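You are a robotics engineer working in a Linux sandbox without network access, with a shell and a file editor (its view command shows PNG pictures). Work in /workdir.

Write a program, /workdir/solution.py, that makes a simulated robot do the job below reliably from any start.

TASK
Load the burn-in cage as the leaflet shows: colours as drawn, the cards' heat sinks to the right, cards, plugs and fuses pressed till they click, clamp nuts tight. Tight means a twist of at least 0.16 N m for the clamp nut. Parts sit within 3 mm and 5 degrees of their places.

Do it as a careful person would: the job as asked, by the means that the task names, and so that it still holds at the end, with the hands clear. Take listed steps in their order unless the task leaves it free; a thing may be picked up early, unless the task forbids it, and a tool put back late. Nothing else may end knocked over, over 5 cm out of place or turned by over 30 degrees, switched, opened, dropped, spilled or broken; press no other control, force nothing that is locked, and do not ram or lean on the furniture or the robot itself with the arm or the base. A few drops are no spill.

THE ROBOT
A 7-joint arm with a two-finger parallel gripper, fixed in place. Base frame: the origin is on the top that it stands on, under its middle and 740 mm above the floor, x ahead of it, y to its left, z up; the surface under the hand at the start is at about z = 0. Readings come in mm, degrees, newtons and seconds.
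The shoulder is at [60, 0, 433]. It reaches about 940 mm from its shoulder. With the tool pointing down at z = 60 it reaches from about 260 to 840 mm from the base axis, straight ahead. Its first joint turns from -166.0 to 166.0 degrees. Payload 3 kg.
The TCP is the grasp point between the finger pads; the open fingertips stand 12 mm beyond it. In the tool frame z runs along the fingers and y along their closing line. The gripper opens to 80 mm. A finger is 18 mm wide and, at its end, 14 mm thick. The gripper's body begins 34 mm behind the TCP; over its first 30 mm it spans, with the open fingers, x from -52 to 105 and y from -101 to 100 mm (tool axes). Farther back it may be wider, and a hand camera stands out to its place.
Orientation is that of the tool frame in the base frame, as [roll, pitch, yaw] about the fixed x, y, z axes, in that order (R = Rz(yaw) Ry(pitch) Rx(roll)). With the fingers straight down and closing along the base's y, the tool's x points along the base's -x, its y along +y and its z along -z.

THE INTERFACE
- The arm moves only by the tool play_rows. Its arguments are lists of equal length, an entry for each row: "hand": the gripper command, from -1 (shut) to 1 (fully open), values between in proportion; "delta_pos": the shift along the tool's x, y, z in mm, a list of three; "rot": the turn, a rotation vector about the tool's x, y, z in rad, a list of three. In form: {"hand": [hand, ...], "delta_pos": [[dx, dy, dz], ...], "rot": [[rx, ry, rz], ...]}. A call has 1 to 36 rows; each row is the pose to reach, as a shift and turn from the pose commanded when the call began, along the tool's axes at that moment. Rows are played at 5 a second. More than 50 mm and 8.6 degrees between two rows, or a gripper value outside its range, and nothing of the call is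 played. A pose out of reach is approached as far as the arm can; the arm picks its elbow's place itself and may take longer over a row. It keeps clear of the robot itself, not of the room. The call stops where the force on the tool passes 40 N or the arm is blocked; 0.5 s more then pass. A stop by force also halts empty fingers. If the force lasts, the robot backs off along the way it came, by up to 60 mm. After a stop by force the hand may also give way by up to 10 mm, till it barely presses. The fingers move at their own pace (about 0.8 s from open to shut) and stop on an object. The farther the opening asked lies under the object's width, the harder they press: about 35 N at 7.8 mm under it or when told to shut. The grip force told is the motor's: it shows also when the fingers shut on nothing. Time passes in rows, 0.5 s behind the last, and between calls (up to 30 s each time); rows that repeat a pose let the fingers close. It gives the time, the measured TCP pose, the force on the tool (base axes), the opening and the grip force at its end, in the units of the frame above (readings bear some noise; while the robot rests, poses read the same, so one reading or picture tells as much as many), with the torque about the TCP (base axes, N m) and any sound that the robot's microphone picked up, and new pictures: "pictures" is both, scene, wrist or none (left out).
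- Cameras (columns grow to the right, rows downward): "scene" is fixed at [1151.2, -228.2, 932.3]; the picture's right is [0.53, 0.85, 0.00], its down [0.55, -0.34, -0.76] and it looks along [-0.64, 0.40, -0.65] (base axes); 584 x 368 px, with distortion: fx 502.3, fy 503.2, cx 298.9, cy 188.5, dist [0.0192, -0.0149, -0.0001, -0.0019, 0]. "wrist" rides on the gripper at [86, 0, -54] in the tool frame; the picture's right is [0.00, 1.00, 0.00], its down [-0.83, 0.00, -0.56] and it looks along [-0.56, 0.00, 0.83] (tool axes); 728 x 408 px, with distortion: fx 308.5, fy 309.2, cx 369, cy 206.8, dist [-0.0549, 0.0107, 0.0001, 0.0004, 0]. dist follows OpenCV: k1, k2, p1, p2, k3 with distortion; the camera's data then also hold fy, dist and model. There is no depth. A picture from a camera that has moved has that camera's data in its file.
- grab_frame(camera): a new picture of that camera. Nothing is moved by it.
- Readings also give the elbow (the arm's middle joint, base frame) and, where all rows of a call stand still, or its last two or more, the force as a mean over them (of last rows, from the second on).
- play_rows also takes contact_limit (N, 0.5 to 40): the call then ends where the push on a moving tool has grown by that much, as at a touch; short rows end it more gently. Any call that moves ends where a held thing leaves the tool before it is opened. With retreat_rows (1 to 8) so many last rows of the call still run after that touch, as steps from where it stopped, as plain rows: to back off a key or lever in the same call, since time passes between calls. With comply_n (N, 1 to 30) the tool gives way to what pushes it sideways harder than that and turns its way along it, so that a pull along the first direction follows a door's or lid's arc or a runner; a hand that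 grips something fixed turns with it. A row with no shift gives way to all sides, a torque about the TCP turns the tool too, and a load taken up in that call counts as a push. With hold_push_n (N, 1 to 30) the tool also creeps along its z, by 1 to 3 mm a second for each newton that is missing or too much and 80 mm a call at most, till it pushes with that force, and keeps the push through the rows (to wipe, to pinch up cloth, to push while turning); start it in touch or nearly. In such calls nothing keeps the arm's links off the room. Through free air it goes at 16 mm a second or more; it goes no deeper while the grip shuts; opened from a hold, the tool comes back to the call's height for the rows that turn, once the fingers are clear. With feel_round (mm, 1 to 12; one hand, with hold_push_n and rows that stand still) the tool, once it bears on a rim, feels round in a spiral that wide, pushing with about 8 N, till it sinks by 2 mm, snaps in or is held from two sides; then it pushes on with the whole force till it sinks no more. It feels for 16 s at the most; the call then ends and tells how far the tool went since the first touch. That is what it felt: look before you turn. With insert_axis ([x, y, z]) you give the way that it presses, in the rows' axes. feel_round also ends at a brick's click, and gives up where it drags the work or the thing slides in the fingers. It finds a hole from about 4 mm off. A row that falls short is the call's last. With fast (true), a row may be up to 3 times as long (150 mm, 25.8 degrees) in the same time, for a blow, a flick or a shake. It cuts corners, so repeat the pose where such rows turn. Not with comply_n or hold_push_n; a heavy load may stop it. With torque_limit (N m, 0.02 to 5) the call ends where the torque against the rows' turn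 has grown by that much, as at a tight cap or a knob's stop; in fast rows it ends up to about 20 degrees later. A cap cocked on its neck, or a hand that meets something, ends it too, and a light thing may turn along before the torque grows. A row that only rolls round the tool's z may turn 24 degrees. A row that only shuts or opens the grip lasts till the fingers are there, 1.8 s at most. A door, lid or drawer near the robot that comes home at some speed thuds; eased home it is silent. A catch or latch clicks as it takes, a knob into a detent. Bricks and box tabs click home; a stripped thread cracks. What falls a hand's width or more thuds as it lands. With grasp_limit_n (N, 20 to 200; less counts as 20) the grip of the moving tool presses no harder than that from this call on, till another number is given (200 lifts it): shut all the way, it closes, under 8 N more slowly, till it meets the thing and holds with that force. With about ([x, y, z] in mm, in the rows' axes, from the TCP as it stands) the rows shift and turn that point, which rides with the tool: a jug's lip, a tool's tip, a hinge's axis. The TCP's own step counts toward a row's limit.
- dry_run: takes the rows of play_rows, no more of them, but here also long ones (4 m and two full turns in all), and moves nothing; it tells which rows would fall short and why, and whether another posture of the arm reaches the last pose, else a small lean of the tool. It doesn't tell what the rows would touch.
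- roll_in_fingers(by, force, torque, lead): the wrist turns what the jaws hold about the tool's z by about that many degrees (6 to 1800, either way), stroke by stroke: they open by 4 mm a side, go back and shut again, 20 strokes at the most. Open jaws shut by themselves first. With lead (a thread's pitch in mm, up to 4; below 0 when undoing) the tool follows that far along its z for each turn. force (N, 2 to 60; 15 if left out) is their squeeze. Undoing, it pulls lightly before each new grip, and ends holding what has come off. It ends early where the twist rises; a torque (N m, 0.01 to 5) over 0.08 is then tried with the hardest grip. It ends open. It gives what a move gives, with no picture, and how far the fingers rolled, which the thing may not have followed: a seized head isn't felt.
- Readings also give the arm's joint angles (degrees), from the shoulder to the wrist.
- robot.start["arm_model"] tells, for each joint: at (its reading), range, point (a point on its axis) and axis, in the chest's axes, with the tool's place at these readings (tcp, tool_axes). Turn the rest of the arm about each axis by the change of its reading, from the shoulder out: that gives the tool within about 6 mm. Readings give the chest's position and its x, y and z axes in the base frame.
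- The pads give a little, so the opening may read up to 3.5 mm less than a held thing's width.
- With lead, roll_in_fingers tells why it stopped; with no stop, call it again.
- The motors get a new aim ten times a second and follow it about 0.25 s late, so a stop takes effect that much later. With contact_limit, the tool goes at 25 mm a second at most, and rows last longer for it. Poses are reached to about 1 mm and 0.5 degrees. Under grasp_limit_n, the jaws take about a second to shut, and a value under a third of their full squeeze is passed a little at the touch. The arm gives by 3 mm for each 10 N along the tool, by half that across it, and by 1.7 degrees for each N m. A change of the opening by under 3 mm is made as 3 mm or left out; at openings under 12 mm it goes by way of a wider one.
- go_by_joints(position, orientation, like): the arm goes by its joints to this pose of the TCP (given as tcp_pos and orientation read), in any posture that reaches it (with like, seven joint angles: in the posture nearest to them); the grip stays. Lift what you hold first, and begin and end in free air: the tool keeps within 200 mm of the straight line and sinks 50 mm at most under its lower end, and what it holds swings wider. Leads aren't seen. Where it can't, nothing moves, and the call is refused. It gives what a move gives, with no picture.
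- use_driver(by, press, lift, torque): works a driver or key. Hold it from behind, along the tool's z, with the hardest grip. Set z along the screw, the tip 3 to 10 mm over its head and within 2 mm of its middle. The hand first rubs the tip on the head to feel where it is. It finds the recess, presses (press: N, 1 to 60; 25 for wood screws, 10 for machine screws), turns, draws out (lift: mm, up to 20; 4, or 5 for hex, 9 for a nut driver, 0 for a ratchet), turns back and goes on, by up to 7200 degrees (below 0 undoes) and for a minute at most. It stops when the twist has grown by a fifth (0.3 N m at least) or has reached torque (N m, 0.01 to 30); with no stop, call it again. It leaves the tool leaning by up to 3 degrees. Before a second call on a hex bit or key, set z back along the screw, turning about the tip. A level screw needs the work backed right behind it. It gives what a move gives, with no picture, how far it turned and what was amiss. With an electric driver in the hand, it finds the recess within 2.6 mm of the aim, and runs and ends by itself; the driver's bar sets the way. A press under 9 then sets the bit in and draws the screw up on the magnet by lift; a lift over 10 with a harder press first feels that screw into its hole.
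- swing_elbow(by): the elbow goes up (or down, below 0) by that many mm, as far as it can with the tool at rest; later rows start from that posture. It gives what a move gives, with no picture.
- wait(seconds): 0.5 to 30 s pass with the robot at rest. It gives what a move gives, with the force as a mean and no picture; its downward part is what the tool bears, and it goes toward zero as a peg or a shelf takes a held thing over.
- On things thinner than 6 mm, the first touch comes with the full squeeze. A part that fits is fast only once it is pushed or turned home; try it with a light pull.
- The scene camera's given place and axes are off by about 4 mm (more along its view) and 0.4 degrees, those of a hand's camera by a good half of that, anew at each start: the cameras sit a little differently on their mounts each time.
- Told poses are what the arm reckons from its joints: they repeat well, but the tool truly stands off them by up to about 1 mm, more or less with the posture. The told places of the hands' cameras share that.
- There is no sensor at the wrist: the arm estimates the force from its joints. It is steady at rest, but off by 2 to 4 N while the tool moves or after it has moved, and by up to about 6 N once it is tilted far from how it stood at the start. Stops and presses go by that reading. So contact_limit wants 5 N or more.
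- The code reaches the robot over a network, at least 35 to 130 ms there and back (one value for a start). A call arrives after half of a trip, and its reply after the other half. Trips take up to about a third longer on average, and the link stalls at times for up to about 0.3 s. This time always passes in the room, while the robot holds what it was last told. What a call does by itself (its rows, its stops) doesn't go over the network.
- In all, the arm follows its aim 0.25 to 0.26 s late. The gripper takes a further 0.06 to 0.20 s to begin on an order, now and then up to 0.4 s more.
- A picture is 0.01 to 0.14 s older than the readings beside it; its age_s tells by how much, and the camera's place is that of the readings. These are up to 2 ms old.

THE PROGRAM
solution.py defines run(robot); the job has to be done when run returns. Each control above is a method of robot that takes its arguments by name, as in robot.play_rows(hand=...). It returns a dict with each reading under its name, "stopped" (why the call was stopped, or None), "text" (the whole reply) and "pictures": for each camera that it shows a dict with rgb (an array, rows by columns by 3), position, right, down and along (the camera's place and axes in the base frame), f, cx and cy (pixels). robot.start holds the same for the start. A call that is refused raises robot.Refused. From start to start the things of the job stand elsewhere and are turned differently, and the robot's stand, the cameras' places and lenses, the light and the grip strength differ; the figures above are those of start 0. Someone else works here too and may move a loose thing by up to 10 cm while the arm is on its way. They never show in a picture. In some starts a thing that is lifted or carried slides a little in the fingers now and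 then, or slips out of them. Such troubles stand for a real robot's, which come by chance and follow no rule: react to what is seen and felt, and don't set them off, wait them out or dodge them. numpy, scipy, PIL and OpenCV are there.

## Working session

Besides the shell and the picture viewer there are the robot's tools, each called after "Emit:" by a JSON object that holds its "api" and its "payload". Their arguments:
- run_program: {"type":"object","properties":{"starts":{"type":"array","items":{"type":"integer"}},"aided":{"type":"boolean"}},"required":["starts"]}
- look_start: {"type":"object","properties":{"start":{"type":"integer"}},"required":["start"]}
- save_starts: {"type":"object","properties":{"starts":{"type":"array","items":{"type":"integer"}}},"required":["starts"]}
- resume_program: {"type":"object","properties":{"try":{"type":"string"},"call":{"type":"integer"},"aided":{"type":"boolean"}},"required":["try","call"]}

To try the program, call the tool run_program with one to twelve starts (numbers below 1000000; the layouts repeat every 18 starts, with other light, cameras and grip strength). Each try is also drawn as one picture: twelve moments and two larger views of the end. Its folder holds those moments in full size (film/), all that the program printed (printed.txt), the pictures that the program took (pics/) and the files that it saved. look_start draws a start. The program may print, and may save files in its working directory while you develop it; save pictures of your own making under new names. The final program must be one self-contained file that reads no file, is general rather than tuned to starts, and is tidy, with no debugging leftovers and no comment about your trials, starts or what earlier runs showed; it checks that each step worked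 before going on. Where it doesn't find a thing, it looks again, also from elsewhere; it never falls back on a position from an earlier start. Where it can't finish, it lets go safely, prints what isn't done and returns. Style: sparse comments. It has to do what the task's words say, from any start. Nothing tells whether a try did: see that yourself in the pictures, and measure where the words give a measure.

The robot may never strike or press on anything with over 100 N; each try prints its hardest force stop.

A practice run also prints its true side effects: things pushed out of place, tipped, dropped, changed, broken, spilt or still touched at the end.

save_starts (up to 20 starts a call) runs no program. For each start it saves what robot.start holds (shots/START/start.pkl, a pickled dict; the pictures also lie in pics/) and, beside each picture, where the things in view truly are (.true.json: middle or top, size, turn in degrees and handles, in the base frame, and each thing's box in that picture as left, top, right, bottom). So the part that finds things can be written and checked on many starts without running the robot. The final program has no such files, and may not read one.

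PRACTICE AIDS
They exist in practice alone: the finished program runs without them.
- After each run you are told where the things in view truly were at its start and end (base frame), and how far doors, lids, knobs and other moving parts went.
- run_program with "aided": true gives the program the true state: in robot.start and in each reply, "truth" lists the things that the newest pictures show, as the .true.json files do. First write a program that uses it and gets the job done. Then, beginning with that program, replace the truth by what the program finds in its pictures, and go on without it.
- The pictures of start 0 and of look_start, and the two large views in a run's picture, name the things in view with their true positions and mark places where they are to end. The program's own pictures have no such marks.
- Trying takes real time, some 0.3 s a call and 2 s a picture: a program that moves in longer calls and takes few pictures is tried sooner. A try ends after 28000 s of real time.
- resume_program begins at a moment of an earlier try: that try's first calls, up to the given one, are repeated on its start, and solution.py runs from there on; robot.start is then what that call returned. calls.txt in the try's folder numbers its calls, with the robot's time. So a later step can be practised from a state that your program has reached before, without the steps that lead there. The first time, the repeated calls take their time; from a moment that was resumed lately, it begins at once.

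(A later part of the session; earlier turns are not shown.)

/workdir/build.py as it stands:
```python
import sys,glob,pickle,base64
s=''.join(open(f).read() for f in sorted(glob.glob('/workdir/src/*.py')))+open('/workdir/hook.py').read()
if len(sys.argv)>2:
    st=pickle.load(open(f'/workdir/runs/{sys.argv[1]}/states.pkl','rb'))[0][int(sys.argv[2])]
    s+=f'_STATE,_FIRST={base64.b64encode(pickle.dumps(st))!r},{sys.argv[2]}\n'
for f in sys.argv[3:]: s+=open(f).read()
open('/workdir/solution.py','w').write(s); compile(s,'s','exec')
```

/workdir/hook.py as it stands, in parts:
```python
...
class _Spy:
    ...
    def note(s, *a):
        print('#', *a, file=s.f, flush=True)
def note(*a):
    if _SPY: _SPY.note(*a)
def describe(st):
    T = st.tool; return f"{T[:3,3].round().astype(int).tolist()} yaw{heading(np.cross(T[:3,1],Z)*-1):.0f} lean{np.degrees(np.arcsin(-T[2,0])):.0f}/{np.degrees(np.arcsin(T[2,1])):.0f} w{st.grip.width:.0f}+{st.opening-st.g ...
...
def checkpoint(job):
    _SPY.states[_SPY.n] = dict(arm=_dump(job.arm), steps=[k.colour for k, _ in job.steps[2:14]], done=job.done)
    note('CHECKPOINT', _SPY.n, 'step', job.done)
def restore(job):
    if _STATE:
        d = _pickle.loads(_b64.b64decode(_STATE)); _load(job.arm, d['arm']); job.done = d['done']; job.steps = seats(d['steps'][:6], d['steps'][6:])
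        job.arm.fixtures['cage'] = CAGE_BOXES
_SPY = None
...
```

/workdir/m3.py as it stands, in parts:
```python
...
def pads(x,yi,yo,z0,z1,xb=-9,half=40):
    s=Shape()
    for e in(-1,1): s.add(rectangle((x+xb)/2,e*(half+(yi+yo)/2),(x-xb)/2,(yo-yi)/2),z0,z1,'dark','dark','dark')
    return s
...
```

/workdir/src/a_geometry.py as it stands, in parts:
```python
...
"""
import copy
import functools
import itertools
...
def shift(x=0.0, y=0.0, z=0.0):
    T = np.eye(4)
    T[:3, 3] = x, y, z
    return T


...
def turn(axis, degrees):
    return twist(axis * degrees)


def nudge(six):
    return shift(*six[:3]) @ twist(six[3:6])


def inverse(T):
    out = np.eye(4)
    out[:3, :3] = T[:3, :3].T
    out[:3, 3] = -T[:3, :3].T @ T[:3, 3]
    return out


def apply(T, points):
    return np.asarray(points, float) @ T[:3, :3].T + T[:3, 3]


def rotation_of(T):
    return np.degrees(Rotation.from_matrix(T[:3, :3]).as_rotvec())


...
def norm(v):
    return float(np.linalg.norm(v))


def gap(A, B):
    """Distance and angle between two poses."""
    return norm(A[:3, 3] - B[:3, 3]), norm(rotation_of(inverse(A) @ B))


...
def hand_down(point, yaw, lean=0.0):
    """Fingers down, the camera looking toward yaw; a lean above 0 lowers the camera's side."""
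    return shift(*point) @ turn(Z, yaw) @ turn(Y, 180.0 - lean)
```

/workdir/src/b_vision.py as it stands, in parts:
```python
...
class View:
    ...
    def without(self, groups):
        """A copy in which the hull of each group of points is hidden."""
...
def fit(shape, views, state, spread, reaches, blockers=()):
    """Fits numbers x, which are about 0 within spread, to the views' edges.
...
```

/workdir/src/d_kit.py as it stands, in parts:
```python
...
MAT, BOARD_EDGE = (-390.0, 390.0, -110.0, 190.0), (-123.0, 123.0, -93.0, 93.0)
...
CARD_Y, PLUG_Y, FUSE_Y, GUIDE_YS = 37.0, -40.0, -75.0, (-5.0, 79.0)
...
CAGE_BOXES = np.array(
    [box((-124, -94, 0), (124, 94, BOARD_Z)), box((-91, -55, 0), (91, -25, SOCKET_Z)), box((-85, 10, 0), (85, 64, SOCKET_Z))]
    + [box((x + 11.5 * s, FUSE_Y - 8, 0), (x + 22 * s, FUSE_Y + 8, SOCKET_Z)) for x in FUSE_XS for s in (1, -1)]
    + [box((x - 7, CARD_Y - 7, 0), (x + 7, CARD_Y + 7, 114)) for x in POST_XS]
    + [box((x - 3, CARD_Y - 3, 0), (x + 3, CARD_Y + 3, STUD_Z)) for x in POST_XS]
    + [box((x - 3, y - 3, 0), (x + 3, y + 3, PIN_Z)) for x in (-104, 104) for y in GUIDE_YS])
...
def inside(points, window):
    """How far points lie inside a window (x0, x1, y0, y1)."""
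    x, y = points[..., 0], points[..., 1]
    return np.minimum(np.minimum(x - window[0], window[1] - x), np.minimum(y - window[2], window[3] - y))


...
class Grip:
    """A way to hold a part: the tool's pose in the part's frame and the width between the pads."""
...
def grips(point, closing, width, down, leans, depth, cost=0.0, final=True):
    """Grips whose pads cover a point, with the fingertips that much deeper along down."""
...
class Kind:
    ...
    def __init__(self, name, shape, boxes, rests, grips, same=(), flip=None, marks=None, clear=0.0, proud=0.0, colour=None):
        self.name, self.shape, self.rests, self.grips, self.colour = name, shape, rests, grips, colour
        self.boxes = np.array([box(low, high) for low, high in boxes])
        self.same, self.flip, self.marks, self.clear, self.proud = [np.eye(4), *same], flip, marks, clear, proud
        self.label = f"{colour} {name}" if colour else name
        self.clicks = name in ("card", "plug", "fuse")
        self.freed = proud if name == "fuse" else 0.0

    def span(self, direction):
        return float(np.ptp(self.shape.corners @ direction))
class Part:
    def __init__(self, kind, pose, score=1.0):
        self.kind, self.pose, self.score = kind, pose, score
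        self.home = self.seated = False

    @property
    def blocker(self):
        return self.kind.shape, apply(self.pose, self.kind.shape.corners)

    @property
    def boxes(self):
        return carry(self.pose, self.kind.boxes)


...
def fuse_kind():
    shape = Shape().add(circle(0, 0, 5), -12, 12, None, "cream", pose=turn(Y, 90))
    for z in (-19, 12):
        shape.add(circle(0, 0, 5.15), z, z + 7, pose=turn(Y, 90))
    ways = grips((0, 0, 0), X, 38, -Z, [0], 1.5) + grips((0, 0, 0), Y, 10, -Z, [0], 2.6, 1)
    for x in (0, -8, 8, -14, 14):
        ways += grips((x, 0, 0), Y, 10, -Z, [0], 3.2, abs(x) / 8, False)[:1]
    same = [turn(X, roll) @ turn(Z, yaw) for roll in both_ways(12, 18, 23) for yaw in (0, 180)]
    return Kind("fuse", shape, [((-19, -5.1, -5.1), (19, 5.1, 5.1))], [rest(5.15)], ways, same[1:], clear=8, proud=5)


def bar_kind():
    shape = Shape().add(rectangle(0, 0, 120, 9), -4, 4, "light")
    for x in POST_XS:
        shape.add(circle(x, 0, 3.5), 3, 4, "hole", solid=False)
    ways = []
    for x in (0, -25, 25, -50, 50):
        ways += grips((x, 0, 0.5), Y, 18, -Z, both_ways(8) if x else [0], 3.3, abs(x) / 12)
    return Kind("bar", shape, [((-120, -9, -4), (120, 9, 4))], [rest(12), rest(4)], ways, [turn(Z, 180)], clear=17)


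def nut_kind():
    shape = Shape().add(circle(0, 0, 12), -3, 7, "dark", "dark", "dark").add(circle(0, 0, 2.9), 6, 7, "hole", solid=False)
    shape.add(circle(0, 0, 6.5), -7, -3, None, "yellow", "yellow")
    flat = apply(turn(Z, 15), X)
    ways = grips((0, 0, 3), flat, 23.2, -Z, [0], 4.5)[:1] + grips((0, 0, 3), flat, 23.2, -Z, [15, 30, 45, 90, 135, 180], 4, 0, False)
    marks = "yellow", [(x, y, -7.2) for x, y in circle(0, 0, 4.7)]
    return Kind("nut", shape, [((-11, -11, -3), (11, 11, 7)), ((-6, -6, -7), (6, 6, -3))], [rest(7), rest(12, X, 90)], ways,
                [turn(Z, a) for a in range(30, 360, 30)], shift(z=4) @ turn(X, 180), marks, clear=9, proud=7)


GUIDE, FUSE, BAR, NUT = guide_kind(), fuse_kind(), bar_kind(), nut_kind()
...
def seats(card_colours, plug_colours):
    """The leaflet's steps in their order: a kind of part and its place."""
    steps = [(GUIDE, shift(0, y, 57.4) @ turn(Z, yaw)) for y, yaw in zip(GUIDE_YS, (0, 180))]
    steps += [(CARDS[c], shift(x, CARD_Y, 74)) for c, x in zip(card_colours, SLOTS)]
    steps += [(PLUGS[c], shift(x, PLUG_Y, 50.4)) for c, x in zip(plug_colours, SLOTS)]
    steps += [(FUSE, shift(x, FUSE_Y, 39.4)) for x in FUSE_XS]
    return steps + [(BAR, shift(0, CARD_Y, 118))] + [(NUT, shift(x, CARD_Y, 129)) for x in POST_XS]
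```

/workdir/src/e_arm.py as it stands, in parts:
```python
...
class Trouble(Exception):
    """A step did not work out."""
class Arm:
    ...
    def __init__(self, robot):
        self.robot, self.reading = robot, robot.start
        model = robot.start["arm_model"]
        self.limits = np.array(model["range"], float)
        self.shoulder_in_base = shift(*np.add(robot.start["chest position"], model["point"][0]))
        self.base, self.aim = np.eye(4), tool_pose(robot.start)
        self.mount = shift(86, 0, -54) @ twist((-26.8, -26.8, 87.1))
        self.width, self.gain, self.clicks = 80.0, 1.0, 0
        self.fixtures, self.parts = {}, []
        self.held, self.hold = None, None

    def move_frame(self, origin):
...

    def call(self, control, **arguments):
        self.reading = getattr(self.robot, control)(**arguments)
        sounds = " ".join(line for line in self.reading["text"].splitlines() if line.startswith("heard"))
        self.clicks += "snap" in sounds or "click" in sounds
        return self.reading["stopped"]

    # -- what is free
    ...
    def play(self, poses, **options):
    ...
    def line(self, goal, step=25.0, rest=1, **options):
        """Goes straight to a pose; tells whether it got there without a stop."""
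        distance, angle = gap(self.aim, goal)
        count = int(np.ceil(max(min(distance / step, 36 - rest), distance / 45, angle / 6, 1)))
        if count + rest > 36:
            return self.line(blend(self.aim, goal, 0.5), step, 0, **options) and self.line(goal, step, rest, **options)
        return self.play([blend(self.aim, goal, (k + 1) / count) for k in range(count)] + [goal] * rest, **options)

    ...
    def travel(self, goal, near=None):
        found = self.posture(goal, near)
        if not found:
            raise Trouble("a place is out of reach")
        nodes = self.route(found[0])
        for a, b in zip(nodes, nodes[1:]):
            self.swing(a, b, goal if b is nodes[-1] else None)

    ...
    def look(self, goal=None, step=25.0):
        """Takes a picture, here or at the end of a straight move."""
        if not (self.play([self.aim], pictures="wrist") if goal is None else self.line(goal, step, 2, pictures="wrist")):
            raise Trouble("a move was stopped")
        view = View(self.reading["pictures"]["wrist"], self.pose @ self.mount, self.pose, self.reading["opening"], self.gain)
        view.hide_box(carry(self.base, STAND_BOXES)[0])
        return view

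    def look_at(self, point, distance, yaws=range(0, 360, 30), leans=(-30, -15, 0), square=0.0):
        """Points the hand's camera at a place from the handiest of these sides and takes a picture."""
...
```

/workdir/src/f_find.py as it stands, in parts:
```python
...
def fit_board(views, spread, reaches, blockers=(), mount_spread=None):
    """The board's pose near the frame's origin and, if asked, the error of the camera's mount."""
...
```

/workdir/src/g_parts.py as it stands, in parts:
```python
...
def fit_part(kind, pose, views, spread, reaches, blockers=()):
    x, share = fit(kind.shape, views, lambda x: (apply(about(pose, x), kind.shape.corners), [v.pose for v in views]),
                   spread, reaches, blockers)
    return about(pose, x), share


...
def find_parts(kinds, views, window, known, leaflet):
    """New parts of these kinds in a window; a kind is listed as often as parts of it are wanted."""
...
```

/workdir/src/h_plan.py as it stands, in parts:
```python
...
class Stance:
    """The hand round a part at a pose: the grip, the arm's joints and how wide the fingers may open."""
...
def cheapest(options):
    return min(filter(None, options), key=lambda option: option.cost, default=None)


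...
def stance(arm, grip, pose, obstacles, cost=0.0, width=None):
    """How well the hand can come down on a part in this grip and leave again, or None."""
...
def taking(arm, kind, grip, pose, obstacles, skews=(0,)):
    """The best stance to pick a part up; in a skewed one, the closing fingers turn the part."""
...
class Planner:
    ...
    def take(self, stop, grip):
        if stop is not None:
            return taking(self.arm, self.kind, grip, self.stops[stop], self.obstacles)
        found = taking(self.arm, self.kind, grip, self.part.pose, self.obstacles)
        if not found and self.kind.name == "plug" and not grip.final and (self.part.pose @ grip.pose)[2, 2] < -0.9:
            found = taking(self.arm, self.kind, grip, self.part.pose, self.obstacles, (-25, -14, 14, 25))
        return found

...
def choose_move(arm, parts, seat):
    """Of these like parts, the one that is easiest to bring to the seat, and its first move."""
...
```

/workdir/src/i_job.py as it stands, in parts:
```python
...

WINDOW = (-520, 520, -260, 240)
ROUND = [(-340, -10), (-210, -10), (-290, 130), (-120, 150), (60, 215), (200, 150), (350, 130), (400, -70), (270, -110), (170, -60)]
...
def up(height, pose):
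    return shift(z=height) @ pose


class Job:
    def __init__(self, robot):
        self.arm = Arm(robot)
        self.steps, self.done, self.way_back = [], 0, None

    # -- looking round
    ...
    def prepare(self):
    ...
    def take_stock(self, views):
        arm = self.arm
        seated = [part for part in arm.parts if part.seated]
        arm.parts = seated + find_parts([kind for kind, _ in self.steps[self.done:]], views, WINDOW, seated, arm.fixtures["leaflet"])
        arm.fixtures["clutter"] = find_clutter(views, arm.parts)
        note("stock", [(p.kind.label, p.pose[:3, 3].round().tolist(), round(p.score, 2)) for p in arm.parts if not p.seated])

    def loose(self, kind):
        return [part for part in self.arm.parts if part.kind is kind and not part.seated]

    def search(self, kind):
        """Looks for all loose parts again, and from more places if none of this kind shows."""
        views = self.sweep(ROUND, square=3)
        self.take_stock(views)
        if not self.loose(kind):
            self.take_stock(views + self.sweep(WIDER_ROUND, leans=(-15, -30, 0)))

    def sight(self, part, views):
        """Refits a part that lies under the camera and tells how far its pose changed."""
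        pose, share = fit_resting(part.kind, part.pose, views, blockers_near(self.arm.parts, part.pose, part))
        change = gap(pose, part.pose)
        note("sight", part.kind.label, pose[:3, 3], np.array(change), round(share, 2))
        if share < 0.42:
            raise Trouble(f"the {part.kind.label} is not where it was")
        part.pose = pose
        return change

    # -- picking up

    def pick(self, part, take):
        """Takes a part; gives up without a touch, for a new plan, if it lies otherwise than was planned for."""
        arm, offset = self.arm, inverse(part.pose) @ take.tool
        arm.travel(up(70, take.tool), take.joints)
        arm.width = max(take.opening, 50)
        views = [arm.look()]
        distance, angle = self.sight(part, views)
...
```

View /workdir/v/a.png

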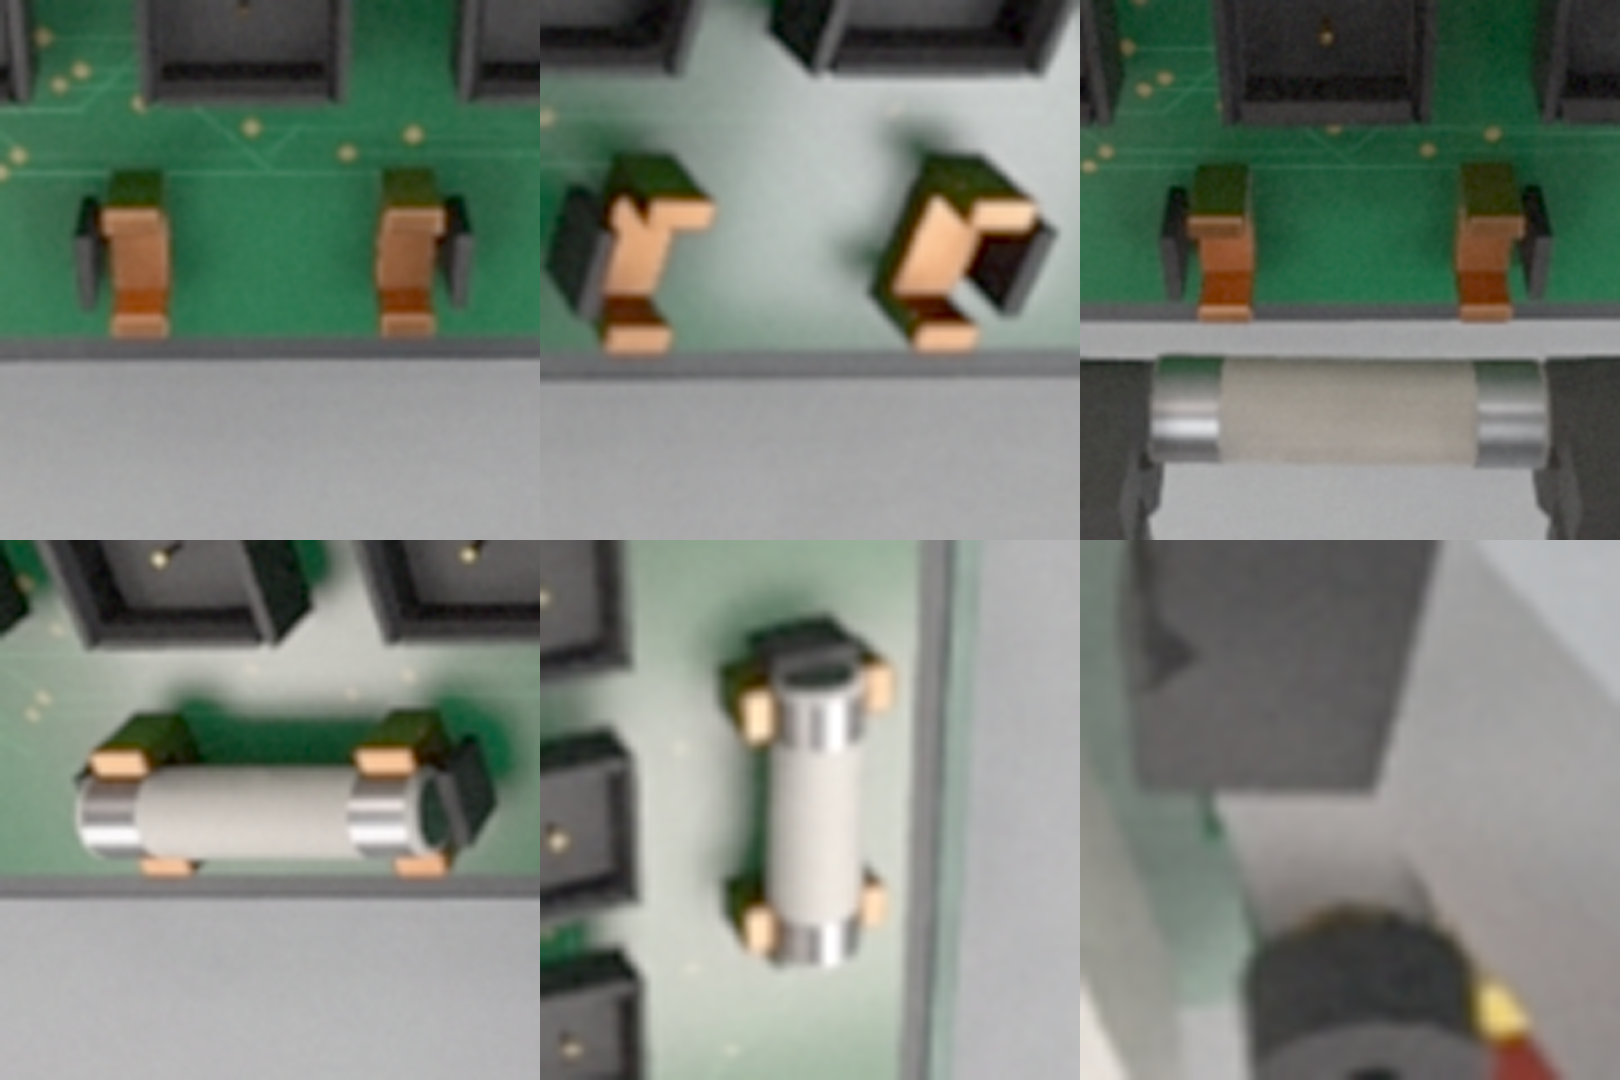

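```bash
cd /workdir && python3 - <<'E'
import re
def sub(f,a,b,n=1):
    s=open(f).read(); assert s.count(a)>=1,(f,a); open(f,'w').write(s.replace(a,b,n))
k='src/d_kit.py'
sub(k,'same[1:], clear=8, proud=5)','same[1:], clear=6.4, proud=3.4)')
sub(k,'marks, clear=9, proud=7)','marks, clear=8, proud=4.6)')
sub(k,'shift(x, FUSE_Y, 39.4)','shift(x, FUSE_Y, 41)')
sub(k,'shift(0, CARD_Y, 118))] + [(NUT, shift(x, CARD_Y, 129))','shift(0, CARD_Y, 119))] + [(NUT, shift(x, CARD_Y, 130))')
sub(k,'[turn(Z, 180)], clear=17)','[turn(Z, 180)], clear=16)')
sub(k,'''        self.freed = proud if name == "fuse" else 0.0
''','''        self.freed = proud if name == "fuse" else 0.0
        self.entered = proud + min(2.0, (clear - proud) / 3)
''')
a='src/e_arm.py'
sub(a,'''        self.held, self.hold = None, None
''','''        self.held, self.hold, self.held_width = None, None, 0.0
''')
sub(a,'''    def call(self, control, **arguments):
''','''    @property
    def slipped(self):
        return bool(self.held) and self.width == 0 and self.reading["opening"] < self.held_width - 5

    def call(self, control, **arguments):
''')
sub(a,'''        return self.reading["stopped"]
''','''        if self.slipped:
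            raise Trouble(f"the {self.held.kind.label} slipped out of the fingers")
        return self.reading["stopped"]
''')
s=open('src/i_job.py').read()
i=s.index('    # -- picking up')
s=s[:i]+'''    def sits(self, kind, seat, heights, views):
        """The height at which these views show a part of this kind in its place, or None."""
        blockers = [p.blocker for p in self.arm.parts if p.seated]
        fits = [fit_part(kind, up(height, seat), views, (1, 1, 1, 1.5, 1.5, 1.5), (5, 3, 2, 2), blockers) for height in heights]
        pose, share = max(fits, key=lambda found: found[1])
        aside, height = norm((pose - seat)[:2, 3]), (pose - seat)[2, 3]
        note("sits", kind.label, (pose - seat)[:3, 3], rotation_of(inverse(seat) @ pose), round(share, 2))
        if share > 0.5 and aside < 2.8 and min(heights) - 2.5 < height < max(heights) + 2.5 and gap(pose, seat)[1] < 5:
            return height
        return None

    def views_of(self, seat):
        sides = ((0, 30, -30, 60, -60), (180, 150, 210, 120, 240))
        views = (self.arm.look_at(seat[:3, 3], 230, 90 + np.array(yaws)) for yaws in sides)
        return [view for view in views if view]

    # -- picking up

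    def pick(self, part, take):
        """Takes a part; gives up without a touch, for a new plan, if it lies otherwise than was planned for."""
        arm, offset = self.arm, inverse(part.pose) @ take.tool
        arm.travel(up(70, take.tool), take.joints)
        arm.width = max(take.opening, 50)
        views = [arm.look()]
        distance, angle = self.sight(part, views)
        if distance > 2.5 or angle > 6 and part.kind is not NUT:
            return False
        arm.width = take.opening
        views.append(arm.look(up(26, part.pose @ offset)))
        self.sight(part, views)
        tool = part.pose @ offset
        if not arm.line(tool, 5, contact_limit=7):
            if arm.pose[2, 3] > tool[2, 3] + 1.6:
                raise Trouble(f"the fingers met something at the {part.kind.label}")
            arm.line(tool)
        if not -3.6 < arm.grip(0) - take.grip.width < 1.5:
            arm.grip(take.opening)
            raise Trouble(f"the {part.kind.label} was not gripped well")
        miss = inverse(arm.pose) @ tool
        arm.held, arm.held_width = part, arm.reading["opening"]
        arm.hold = take.grip.pose @ inverse(nudge(np.r_[miss[0, 3], 0, miss[2, 3], 0, rotation_of(miss)[1], 0]))
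        self.way_back = Stance(take.grip, tool @ inverse(take.grip.pose), take.joints, take.opening, 0.0)
        self.rise(part.kind.clear + 40)
        return True

    def rise(self, height):
        """Goes straight up, slowly at first."""
        arm = self.arm
        heights = [h for h in (3, 8, 15, 25, 40, 60, 80, 100, 125) if h < height] + [height]
        if not arm.play([up(h, arm.aim) for h in heights]):
            raise Trouble("the hand was stopped on its way up")

    def check_hold(self, view):
        """Refits the held part, which may have slid or turned between the pads."""
        arm = self.arm
        kind, corners = arm.held.kind, apply(inverse(arm.hold), arm.held.kind.shape.corners)

        def fitted(slide, sink, swing):
            start = np.array([slide, 0, sink, 0, swing, 0])
            x, share = fit(kind.shape, [view], lambda x: (apply(view.tool @ nudge(start + x), corners), [view.pose]),
                           (1.5, 0.3, 1.5, 0.3, 2.0, 0.3), (8, 5, 3, 2, 2))
            return start + x, share

        x, share = fitted(0, 0, 0)
        if share < 0.7:
            others = itertools.starmap(fitted, itertools.product((-5, 0, 5), (-3, 0, 4), (-14, -7, 0, 7, 14)))
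            x, share = max([(x, share * 1.2), *others], key=lambda found: found[1])
        note("hold", kind.label, x, round(share, 2))
        if share > 0.45:
            arm.hold = arm.hold @ inverse(nudge(x))

    # -- setting down

    def held_pose(self):
        return self.arm.pose @ inverse(self.arm.hold)

    def let_go(self, opening, pose):
        arm = self.arm
        arm.grip(opening)
        arm.held.pose, arm.held = pose, None

    def set_down(self, put, rest):
        arm = self.arm
        height = 45 + arm.held.kind.clear * (arm.held.kind.name == "card")
        arm.travel(up(height, put.pose) @ arm.hold, put.joints)
        self.check_hold(arm.look())
        arm.line(up(height - 35, put.pose) @ arm.hold, 15, 0)
        for _ in range(2):
            arm.line(up(-2.5, put.pose) @ arm.hold, 2, contact_limit=5)
            landed = self.held_pose()
            note("set down", landed[:3, 3] - put.pose[:3, 3])
            if landed[2, 3] < put.pose[2, 3] + 4:
                self.let_go(put.opening, shift(*(landed - put.pose)[:2, 3]) @ rest)
                return self.rise(45)
        raise Trouble("something lies where a part was to be set down")

    def true_seat(self, view, seat):
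        """The seat as this view of the board shows it."""
        arm = self.arm
        view = view.without([apply(self.held_pose(), arm.held.kind.shape.corners)] if arm.held else [])
        origin, _, share = fit_board([view], (1, 1, 0.4, 0.02, 0.02, 0.3), (4, 3, 2, 2), [p.blocker for p in arm.parts if p.seated])
        note("board", (origin @ seat - seat)[:3, 3], rotation_of(origin)[2].round(2), round(share, 2))
        return origin @ seat if share > 0.4 else seat

    def set_in(self, put, seat):
        """Lowers the held part into its place, drives it home where the grip allows, lets go and rises."""
        arm, part, kind = self.arm, self.arm.held, self.arm.held.kind
        turned, target = inverse(up(kind.freed, seat)) @ put.pose, seat

        def tool(height):
            return up(height, target) @ turned @ arm.hold

        def height():
            return self.held_pose()[2, 3] - target[2, 3]

        arm.travel(tool(kind.clear + 55), put.joints)
        view, clicks = arm.look(), arm.clicks
        self.check_hold(view)
        target = self.true_seat(view, seat)
        for attempt in range(5):
            view = arm.look(tool(kind.clear + 12), 15)
            self.check_hold(view)
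            target = self.true_seat(view, seat)
            distance, angle = gap(arm.hold, put.grip.pose)
            if (distance > 3 or angle > 4) and not stance(arm, Grip(arm.hold, put.grip.width, 0, True), put.pose, arm.obstacles()):
                raise Trouble(f"the {kind.label} has slid too far in the fingers")
            arm.line(tool(kind.clear + 4), 5)
            arm.line(tool(kind.proud - 4), 3, contact_limit=7)
            note("set in", kind.label, (self.held_pose() - target)[:3, 3])
            if attempt and kind.entered < height() < kind.clear + 2:
                arm.play([arm.aim] * 3, hold_push_n=8, feel_round=1.0 + attempt, insert_axis=(-arm.aim[2, :3]).tolist())
                note("felt", (self.held_pose() - target)[:3, 3])
            if height() < kind.entered + 0.15 * attempt:
                break
        else:
            raise Trouble(f"the {kind.label} did not go in")
        if kind.clicks and not kind.freed and arm.clicks == clicks:
            arm.line(up(-11 - height(), arm.aim), 1.5, 0, contact_limit=25)
            note("pushed", height(), arm.clicks - clicks)
        part.home = arm.clicks > clicks and height() < 2 if kind.clicks else kind is not NUT
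        if kind is NUT:
            arm.held = None
            return self.tighten(part)
        self.let_go(put.opening, up(height(), seat) @ turned)
        self.rise(28)

    def press(self, part, seat):
        """Presses a part that has been set in with the shut fingers till it clicks."""
        arm, top = self.arm, (part.kind.boxes[:, 2, 3] + part.kind.boxes[:, 3, 2]).max()
        obstacles, options = arm.obstacles(without=part), []
        for yaw, lean in itertools.product(range(0, 360, 15), (0, -8, 8)):
            grip = Grip(hand_down((0, 0, top + 12 + abs(lean) / 8), yaw, lean), 0, abs(lean) / 3, True)
            options.append(stance(arm, grip, seat, obstacles, gap(seat @ grip.pose, arm.aim)[1] / 20))
        way, clicks = cheapest(options), arm.clicks
        if not way:
            raise Trouble(f"there is no room to press the {part.kind.label}")
        note("press way", describe(way))
        arm.grip(0)
        above = up(part.kind.proud + 10, way.tool)
        if gap(above, arm.aim)[0] > 50 or gap(above, arm.aim)[1] > 10:
            arm.travel(up(40, way.tool), way.joints)
        arm.line(above, 10)
        for force in (8, 16, 24, 34):
            arm.line(up(-14, way.tool), 1.5, 0, contact_limit=force)
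            depth = arm.pose[2, 3] - way.tool[2, 3]
            note("press", force, round(depth, 1), arm.clicks - clicks)
            if arm.clicks > clicks or depth < -3:
                break
        self.rise(35)
        if not -3 < depth < (2.5 if arm.clicks > clicks else 1):
            raise Trouble(f"the {part.kind.label} did not click home")
        part.home = True

    def reach_round(self, part):
        """Brings the open fingers round a nut that sits on its stud."""
        arm = self.arm
        way = taking(arm, NUT, NUT.grips[0], part.pose, arm.obstacles(without=part))
        if not way:
            raise Trouble("a nut on its stud is out of reach")
        arm.travel(up(50, way.tool), way.joints)
        arm.width = way.opening
        if not arm.line(way.tool, 5, contact_limit=7):
            raise Trouble("the fingers met something at a nut")

    def tighten(self, part):
        arm = self.arm
        for _ in range(4):
            arm.call("roll_in_fingers", by=1800, force=20, torque=NUT_TORQUE, lead=NUT_PITCH)
            arm.aim, arm.width = arm.pose, arm.reading["opening"]
            note("rolled", arm.reading["fingers rolled"], arm.pose[2, 3].round(1), arm.reading["stopped"])
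            part.home = "torque asked for" in arm.reading["text"]
            if part.home:
                break
        self.rise(35)
        if not part.home:
            raise Trouble("a nut did not come tight")

    # -- the steps

    def plan(self, kind, seat):
        """The next move; a part that has fallen onto the board goes first."""
        parts = self.loose(kind)
        for choice in ([p for p in parts if inside(p.pose[:3, 3], BOARD_EDGE) > -15], parts):
            part, move = choose_move(self.arm, choice, seat)
            if move:
                note("move", kind.label, round(move.cost), describe(move.take), describe(move.put))
                return part, move
        raise Trouble(f"no {kind.label} was found within reach")

    def advance(self, kind, seat):
        """Makes one move toward a step's end and tells whether the step is done."""
        arm, part, self.lodged = self.arm, self.lodged, None
        if not part:
            part, move = self.plan(kind, seat)
            if not self.pick(part, move.take):
                return False
            if move.rest is not None:
                self.set_down(move.put, move.rest)
                return False
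            self.set_in(move.put, seat)
        if kind.clicks and not part.home:
            self.press(part, seat)
        if kind is NUT and not part.home:
            self.reach_round(part)
            self.tighten(part)
        part.pose = seat
        seen = self.sits(kind, seat, [0], [arm.look(up(45, arm.aim))])
        if not kind.clicks and seen is None and self.sits(kind, seat, [0], self.views_of(seat)) is None:
            raise Trouble(f"the {kind.label} does not sit right")
        part.seated = True
        return True

    def free_hand(self):
        """Rises with open fingers, after putting back what they still hold."""
        arm = self.arm
        arm.aim = arm.pose
        if arm.slipped:
            self.let_go(self.way_back.opening, arm.held.pose)
        self.rise(np.clip(190 - arm.aim[2, 3], 20, 90))
        if arm.held:
            self.set_down(self.way_back, self.way_back.pose)
            self.rise(40)
        arm.grip(80)

    def recover(self, kind, seat):
        """Finds out anew where the parts are; the one at work may be in its place already."""
        self.free_hand()
        height = self.sits(kind, seat, {0, kind.proud}, self.views_of(seat))
        self.lodged = None if height is None else Part(kind, up(height, seat))
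        self.search(kind)

    def do_step(self, kind, seat):
        mishaps, troubled = 0, False
        for _ in range(MOST_MOVES):
            try:
                if troubled:
                    self.recover(kind, seat)
                troubled = False
                checkpoint(self)
                if self.advance(kind, seat):
                    return
            except Trouble as trouble:
                note("TROUBLE", trouble)
                mishaps, troubled = mishaps + 1, True
                if mishaps > MOST_MISHAPS:
                    raise
        raise Trouble(f"the {kind.label} could not be brought to its place")

    def work(self):
        if not self.steps:
            self.prepare()
        for kind, seat in self.steps[self.done:]:
            self.do_step(kind, seat)
            self.done += 1


def run(robot):
    job = Job(robot)
    restore(job)
    try:
        job.work()
        print("The cage is loaded.")
    except Trouble as trouble:
        undone = ", ".join(kind.label for kind, _ in job.steps[job.done:]) or "all steps"
        print(f"Stopped because {trouble}. Not done: {undone}.")
    for _ in range(2):
        with contextlib.suppress(Trouble):
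            return job.free_hand()
'''
s=s.replace('''        self.steps, self.done, self.way_back = [], 0, None
''','''        self.steps, self.done = [], 0
        self.way_back, self.lodged = None, None
''')
s=s.replace('''WINDOW = (''','''NUT_TORQUE, NUT_PITCH = 0.28, 0.8
MOST_MOVES, MOST_MISHAPS = 20, 3
WINDOW = (''')
s=s.replace('''        seated = [part for part in arm.parts if part.seated]
        arm.parts = seated + find_parts([kind for kind, _ in self.steps[self.done:]], views, WINDOW, seated, arm.fixtures["leaflet"])
''','''        placed = [part for part in arm.parts if part.seated] + [self.lodged] * bool(self.lodged)
        wanted = [kind for kind, _ in self.steps[len(placed):]]
        arm.parts = placed + find_parts(wanted, views, WINDOW, placed, arm.fixtures["leaflet"])
''')
s=s.replace('''        note("stock", [(p.kind.label, p.pose[:3, 3].round().tolist(), round(p.score, 2)) for p in arm.parts if not p.seated])''','''        note("stock", len(arm.parts), *[f"{p.kind.label[0] + p.kind.name[0]}{p.pose[:3, 3].round().astype(int).tolist()}{p.score:.2f}".replace(' ', '') for p in arm.parts if not p.seated])''')
open('src/i_job.py','w').write(s)
sub('src/a_geometry.py','import copy\n','import contextlib\nimport copy\n')
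sub('hook.py',"job.arm.fixtures['cage'] = CAGE_BOXES","job.arm.fixtures['cage'] = CAGE_BOXES; job.lodged = None if d.get('lodged') is None else job.arm.parts[d['lodged']]")
sub('hook.py',"done=job.done)","done=job.done, lodged=job.arm.parts.index(job.lodged) if job.lodged else None)")
sub('hook.py',"def note(*a):\n","def note(*a):\n    if a[0] == 'TROUBLE': print('!', _SPY.n, a[1])\n")
E
python3 build.py
```

```text
(no output)
```

Emit:
{"api": "run_program", "payload": {"starts": [36,39,38,50,45,47], "aided": true}}

```text
start 36: the program ran to its end; ended at 312 s after 149 calls; force stops 0; side effects: none; picture: runs/010_start36/film.png
truly, at the start (base frame, mm): card guide middle [-3.0, 383.0, 33.0], turned 0.0 degrees; card guide middle [-3.0, 439.0, 33.0], turned -180.0 degrees; hold-down bar middle [515.0, 357.0, 20.0], turned 0.0 degrees; red driver card middle [10.0, 305.0, 50.0], turned 0.0 degrees; red load plug middle [480.0, 215.0, 23.0], turned 0.0 degrees; blue driver card middle [-98.0, 305.0, 50.0], turned 0.0 degrees; blue load plug middle [530.0, 277.0, 23.0], turned 0.0 degrees; yellow driver card middle [46.0, 305.0, 50.0], turned 0.0 degrees; yellow load plug middle [436.0, 236.0, 16.0], turned 0.0 degrees; yellow driver card middle [-62.0, 305.0, 50.0], turned 0.0 degrees; yellow load plug middle [480.0, 277.0, 23.0], turned 0.0 degrees; red driver card middle [82.0, 305.0, 50.0], turned 0.0 degrees; red load plug middle [416.0, 282.0, 16.0], turned 19.0 degrees; blue driver card middle [-26.0, 305.0, 50.0], turned 0.0 degrees; blue load plug middle [495.0, 158.0, 8.0], turned -44.0 degrees; cartridge fuse middle [617.0, 158.0, 5.0], turned 50.0 degrees
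truly, at the end (base frame, mm): card guide middle [255.0, 366.0, 57.0], turned 180.0 degrees; card guide middle [255.0, 282.0, 57.0], turned 0.0 degrees; hold-down bar middle [515.0, 357.0, 20.0], turned 0.0 degrees; red driver card middle [176.0, 325.0, 74.0], turned 0.0 degrees; red load plug middle [480.0, 215.0, 23.0], turned 0.0 degrees; blue driver card middle [-147.0, 257.0, 11.0], turned 153.0 degrees; blue load plug middle [530.0, 277.0, 23.0], turned 0.0 degrees; yellow driver card middle [46.0, 305.0, 50.0], turned 0.0 degrees; yellow load plug middle [436.0, 236.0, 16.0], turned -11.0 degrees; yellow driver card middle [-62.0, 305.0, 50.0], turned 0.0 degrees; yellow load plug middle [480.0, 277.0, 23.0], turned 0.0 degrees; red driver card middle [82.0, 305.0, 50.0], turned 0.0 degrees; red load plug middle [416.0, 282.0, 16.0], turned 5.0 degrees; blue driver card middle [-36.0, 305.0, 62.0], turned 9.0 degrees; blue load plug middle [495.0, 158.0, 8.0], turned -44.0 degrees; cartridge fuse middle [617.0, 158.0, 5.0], turned 50.0 degrees
! 103 the blue card slipped out of the fingers
! 143 no free way for the arm
! 144 the blue card slipped out of the fingers
! 147 no free way for the arm
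Stopped because no free way for the arm. Not done: blue card, yellow card, yellow card, red card, blue card, red plug, blue plug, yellow plug, yellow plug, red plug, blue plug, fuse, fuse, bar, nut, nut.
calls 149 cpu 107

start 39: the program ran to its end; ended at 1237 s after 615 calls; force stops 0; side effects: bi kit is still touched; bi fuse1 is still touched; picture: runs/010_start39/film.png
truly, at the start (base frame, mm): card guide middle [97.0, 383.0, 33.0], turned 0.0 degrees; card guide middle [97.0, 439.0, 33.0], turned -180.0 degrees; hold-down bar middle [615.0, 357.0, 20.0], turned 0.0 degrees; red driver card middle [110.0, 305.0, 50.0], turned 0.0 degrees; red load plug middle [580.0, 215.0, 23.0], turned 0.0 degrees; blue driver card middle [2.0, 305.0, 50.0], turned 0.0 degrees; blue load plug middle [676.0, 311.0, 16.0], turned 91.0 degrees; yellow driver card middle [146.0, 305.0, 50.0], turned 0.0 degrees; yellow load plug middle [523.0, 163.0, 8.0], turned -6.0 degrees; yellow driver card middle [38.0, 305.0, 50.0], turned 0.0 degrees; yellow load plug middle [570.0, 275.0, 16.0], turned 69.0 degrees; red driver card middle [182.0, 305.0, 50.0], turned 0.0 degrees; red load plug middle [523.0, 292.0, 16.0], turned -120.0 degrees; blue driver card middle [74.0, 305.0, 50.0], turned 0.0 degrees; blue load plug middle [621.0, 207.0, 16.0], turned -177.0 degrees; cartridge fuse middle [741.0, 200.0, 13.0], turned -54.0 degrees
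truly, at the end (base frame, mm): card guide middle [355.0, 282.0, 57.0], turned 0.0 degrees; hold-down bar middle [615.0, 357.0, 20.0], turned 0.0 degrees; red driver card middle [405.0, 324.0, 74.0], turned 0.0 degrees; red load plug middle [275.0, 247.0, 50.0], turned 0.0 degrees; blue driver card middle [309.0, 325.0, 74.0], turned 0.0 degrees; yellow driver card middle [372.0, 325.0, 74.0], turned 0.0 degrees; yellow load plug middle [339.0, 247.0, 50.0], turned 180.0 degrees; yellow driver card middle [341.0, 325.0, 74.0], turned 0.0 degrees; yellow load plug middle [371.0, 247.0, 50.0], turned 0.0 degrees; red driver card middle [277.0, 325.0, 74.0], turned 0.0 degrees; red load plug middle [403.0, 247.0, 50.0], turned 180.0 degrees; blue load plug middle [307.0, 247.0, 50.0], turned 0.0 degrees; cartridge fuse middle [310.0, 212.0, 41.0], turned 0.0 degrees; cartridge fuse middle [690.0, 261.0, 18.0], turned -70.0 degrees; clamp nut middle [518.0, 445.0, 15.0], turned -48.0 degrees; clamp nut middle [634.0, 414.0, 15.0], turned 177.0 degrees
! 49 the guide slipped out of the fingers
! 424 the red plug has slid too far in the fingers
! 502 the blue plug is not where it was
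! 584 the fuse has slid too far in the fingers
! 591 something lies where a part was to be set down
! 597 something lies where a part was to be set down
! 603 something lies where a part was to be set down
Stopped because something lies where a part was to be set down. Not done: fuse, bar, nut, nut.
calls 615 cpu 278

start 38: the program ran to its end; ended at 1171 s after 584 calls; force stops 0; side effects: none; picture: runs/010_start38/film.png
truly, at the start (base frame, mm): card guide middle [753.0, 267.0, 33.0], turned -180.0 degrees; card guide middle [753.0, 211.0, 33.0], turned 0.0 degrees; hold-down bar middle [235.0, 293.0, 20.0], turned -180.0 degrees; red driver card middle [740.0, 345.0, 50.0], turned -180.0 degrees; red load plug middle [270.0, 435.0, 23.0], turned -180.0 degrees; blue driver card middle [848.0, 345.0, 50.0], turned -180.0 degrees; blue load plug middle [219.0, 327.0, 16.0], turned 160.0 degrees; yellow driver card middle [704.0, 345.0, 50.0], turned -180.0 degrees; yellow load plug middle [306.0, 486.0, 13.0], turned 90.0 degrees; yellow driver card middle [812.0, 345.0, 50.0], turned -180.0 degrees; yellow load plug middle [251.0, 350.0, 16.0], turned 169.0 degrees; red driver card middle [668.0, 345.0, 50.0], turned -180.0 degrees; red load plug middle [316.0, 330.0, 16.0], turned 116.0 degrees; blue driver card middle [776.0, 345.0, 50.0], turned -180.0 degrees; blue load plug middle [226.0, 456.0, 16.0], turned 52.0 degrees; cartridge fuse middle [85.0, 449.0, 5.0], turned 87.0 degrees
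truly, at the end (base frame, mm): card guide middle [496.0, 284.0, 57.0], turned 0.0 degrees; card guide middle [496.0, 369.0, 57.0], turned 180.0 degrees; hold-down bar middle [235.0, 293.0, 20.0], turned -180.0 degrees; red driver card middle [575.0, 327.0, 74.0], turned 180.0 degrees; red load plug middle [575.0, 403.0, 50.0], turned 180.0 degrees; blue driver card middle [414.0, 327.0, 74.0], turned -180.0 degrees; blue load plug middle [415.0, 404.0, 50.0], turned -180.0 degrees; yellow driver card middle [510.0, 327.0, 74.0], turned 180.0 degrees; yellow load plug middle [479.0, 404.0, 50.0], turned 0.0 degrees; yellow driver card middle [479.0, 327.0, 74.0], turned 180.0 degrees; yellow load plug middle [511.0, 404.0, 50.0], turned 180.0 degrees; red driver card middle [446.0, 327.0, 74.0], turned 180.0 degrees; red load plug middle [447.0, 404.0, 50.0], turned 0.0 degrees; blue driver card middle [543.0, 327.0, 74.0], turned 180.0 degrees; blue load plug middle [543.0, 403.0, 50.0], turned -180.0 degrees; cartridge fuse middle [541.0, 438.0, 41.0], turned 0.0 degrees
! 462 no fuse was found within reach
! 516 the fuse did not click home
! 548 the fingers met something at the fuse
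! 582 the fingers met something at the fuse
Stopped because the fingers met something at the fuse. Not done: fuse, bar, nut, nut.
calls 584 cpu 263

start 50: the program ran to its end; ended at 1297 s after 661 calls; force stops 0; side effects: none; picture: runs/010_start50/film.png
truly, at the start (base frame, mm): card guide middle [703.0, 217.0, 33.0], turned -180.0 degrees; card guide middle [703.0, 161.0, 33.0], turned 0.0 degrees; hold-down bar middle [185.0, 243.0, 20.0], turned -180.0 degrees; red driver card middle [690.0, 295.0, 50.0], turned -180.0 degrees; red load plug middle [193.0, 381.0, 16.0], turned 63.0 degrees; blue driver card middle [798.0, 295.0, 50.0], turned -180.0 degrees; blue load plug middle [170.0, 323.0, 23.0], turned -180.0 degrees; yellow driver card middle [654.0, 295.0, 50.0], turned -180.0 degrees; yellow load plug middle [291.0, 372.0, 16.0], turned 77.0 degrees; yellow driver card middle [762.0, 295.0, 50.0], turned -180.0 degrees; yellow load plug middle [210.0, 300.0, 16.0], turned -166.0 degrees; red driver card middle [618.0, 295.0, 50.0], turned -180.0 degrees; red load plug middle [270.0, 323.0, 23.0], turned -180.0 degrees; blue driver card middle [726.0, 295.0, 50.0], turned -180.0 degrees; blue load plug middle [174.0, 433.0, 13.0], turned 90.0 degrees; cartridge fuse middle [143.0, 362.0, 13.0], turned 93.0 degrees
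truly, at the end (base frame, mm): card guide middle [445.0, 234.0, 57.0], turned 0.0 degrees; card guide middle [446.0, 319.0, 57.0], turned 180.0 degrees; hold-down bar middle [185.0, 244.0, 20.0], turned 180.0 degrees; red driver card middle [525.0, 277.0, 74.0], turned 180.0 degrees; red load plug middle [397.0, 353.0, 50.0], turned 180.0 degrees; blue driver card middle [364.0, 277.0, 74.0], turned 180.0 degrees; blue load plug middle [493.0, 353.0, 50.0], turned 180.0 degrees; yellow driver card middle [428.0, 277.0, 74.0], turned 180.0 degrees; yellow load plug middle [461.0, 353.0, 50.0], turned 180.0 degrees; yellow driver card middle [460.0, 278.0, 74.0], turned 180.0 degrees; yellow load plug middle [429.0, 353.0, 50.0], turned 0.0 degrees; red driver card middle [396.0, 277.0, 74.0], turned 180.0 degrees; red load plug middle [525.0, 353.0, 50.0], turned 180.0 degrees; blue driver card middle [493.0, 278.0, 74.0], turned 180.0 degrees; blue load plug middle [365.0, 353.0, 50.0], turned 180.0 degrees; cartridge fuse middle [491.0, 388.0, 41.0], turned 180.0 degrees
! 408 the blue plug is not where it was
! 513 no free way for the arm
! 559 no free way for the arm
! 605 no free way for the arm
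! 651 no free way for the arm
Stopped because no free way for the arm. Not done: bar, nut, nut.
calls 661 cpu 258

start 45: the program ran to its end; ended at 1304 s after 503 calls; force stops 0; side effects: none; picture: runs/010_start45/film.png
truly, at the start (base frame, mm): card guide middle [721.0, -344.0, 33.0], turned 135.0 degrees; card guide middle [682.0, -383.0, 33.0], turned -45.0 degrees; hold-down bar middle [373.0, 41.0, 20.0], turned 135.0 degrees; red driver card middle [767.0, -280.0, 50.0], turned 135.0 degrees; red load plug middle [487.0, 97.0, 16.0], turned 96.0 degrees; blue driver card middle [844.0, -356.0, 50.0], turned 135.0 degrees; blue load plug middle [419.0, 108.0, 23.0], turned 135.0 degrees; yellow driver card middle [742.0, -254.0, 50.0], turned 135.0 degrees; yellow load plug middle [523.0, 70.0, 16.0], turned 69.0 degrees; yellow driver card middle [818.0, -331.0, 50.0], turned 135.0 degrees; yellow load plug middle [455.0, 73.0, 23.0], turned 135.0 degrees; red driver card middle [717.0, -229.0, 50.0], turned 135.0 degrees; red load plug middle [490.0, 37.0, 23.0], turned 135.0 degrees; blue driver card middle [793.0, -305.0, 50.0], turned 135.0 degrees; blue load plug middle [465.0, 175.0, 16.0], turned -48.0 degrees; cartridge fuse middle [413.0, 245.0, 13.0], turned 49.0 degrees
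truly, at the end (base frame, mm): card guide middle [551.0, -150.0, 57.0], turned -45.0 degrees; card guide middle [611.0, -90.0, 57.0], turned 135.0 degrees; hold-down bar middle [581.0, -120.0, 119.0], turned 135.0 degrees; red driver card middle [637.0, -176.0, 74.0], turned 135.0 degrees; red load plug middle [601.0, -31.0, 50.0], turned 135.0 degrees; blue driver card middle [524.0, -62.0, 74.0], turned 135.0 degrees; blue load plug middle [669.0, -99.0, 50.0], turned 135.0 degrees; yellow driver card middle [592.0, -130.0, 74.0], turned 135.0 degrees; yellow load plug middle [624.0, -54.0, 50.0], turned -45.0 degrees; yellow driver card middle [569.0, -107.0, 74.0], turned 135.0 degrees; yellow load plug middle [647.0, -77.0, 50.0], turned 135.0 degrees; red driver card middle [547.0, -84.0, 74.0], turned 135.0 degrees; red load plug middle [692.0, -122.0, 50.0], turned 135.0 degrees; blue driver card middle [614.0, -154.0, 74.0], turned 135.0 degrees; blue load plug middle [579.0, -9.0, 50.0], turned -45.0 degrees; cartridge fuse middle [629.0, -9.0, 41.0], turned 135.0 degrees
The cage is loaded.
calls 503 cpu 201

start 47: the program ran to its end; ended at 6 s after 3 calls; force stops 0; side effects: none; picture: runs/010_start47/film.png
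truly, at the start (base frame, mm): card guide middle [269.0, 273.0, 33.0], turned -45.0 degrees; card guide middle [308.0, 313.0, 33.0], turned 135.0 degrees; hold-down bar middle [617.0, -112.0, 20.0], turned -45.0 degrees; red driver card middle [222.0, 209.0, 50.0], turned -45.0 degrees; red load plug middle [438.0, -212.0, 12.0], turned -135.0 degrees; blue driver card middle [146.0, 285.0, 50.0], turned -45.0 degrees; blue load plug middle [571.0, -179.0, 23.0], turned -45.0 degrees; yellow driver card middle [248.0, 183.0, 50.0], turned -45.0 degrees; yellow load plug middle [445.0, -151.0, 16.0], turned -8.0 degrees; yellow driver card middle [172.0, 260.0, 50.0], turned -45.0 degrees; yellow load plug middle [535.0, -143.0, 23.0], turned -45.0 degrees; red driver card middle [273.0, 158.0, 50.0], turned -45.0 degrees; red load plug middle [501.0, -76.0, 16.0], turned -87.0 degrees; blue driver card middle [197.0, 234.0, 50.0], turned -45.0 degrees; blue load plug middle [489.0, -265.0, 8.0], turned -56.0 degrees; cartridge fuse middle [646.0, -304.0, 5.0], turned 7.0 degrees
truly, at the end (base frame, mm): card guide middle [269.0, 273.0, 33.0], turned -45.0 degrees; card guide middle [308.0, 313.0, 33.0], turned 135.0 degrees; hold-down bar middle [617.0, -112.0, 20.0], turned -45.0 degrees; red driver card middle [222.0, 209.0, 50.0], turned -45.0 degrees; red load plug middle [438.0, -212.0, 12.0], turned -135.0 degrees; blue driver card middle [146.0, 285.0, 50.0], turned -45.0 degrees; blue load plug middle [571.0, -179.0, 23.0], turned -45.0 degrees; yellow driver card middle [248.0, 183.0, 50.0], turned -45.0 degrees; yellow load plug middle [445.0, -151.0, 16.0], turned -8.0 degrees; yellow driver card middle [172.0, 260.0, 50.0], turned -45.0 degrees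; yellow load plug middle [535.0, -143.0, 23.0], turned -45.0 degrees; red driver card middle [273.0, 158.0, 50.0], turned -45.0 degrees; red load plug middle [501.0, -76.0, 16.0], turned -87.0 degrees; blue driver card middle [197.0, 234.0, 50.0], turned -45.0 degrees; blue load plug middle [489.0, -265.0, 8.0], turned -56.0 degrees; cartridge fuse middle [646.0, -304.0, 5.0], turned 7.0 degrees
Stopped because no free way for the arm. Not done: all steps.
calls 3 cpu 4
```

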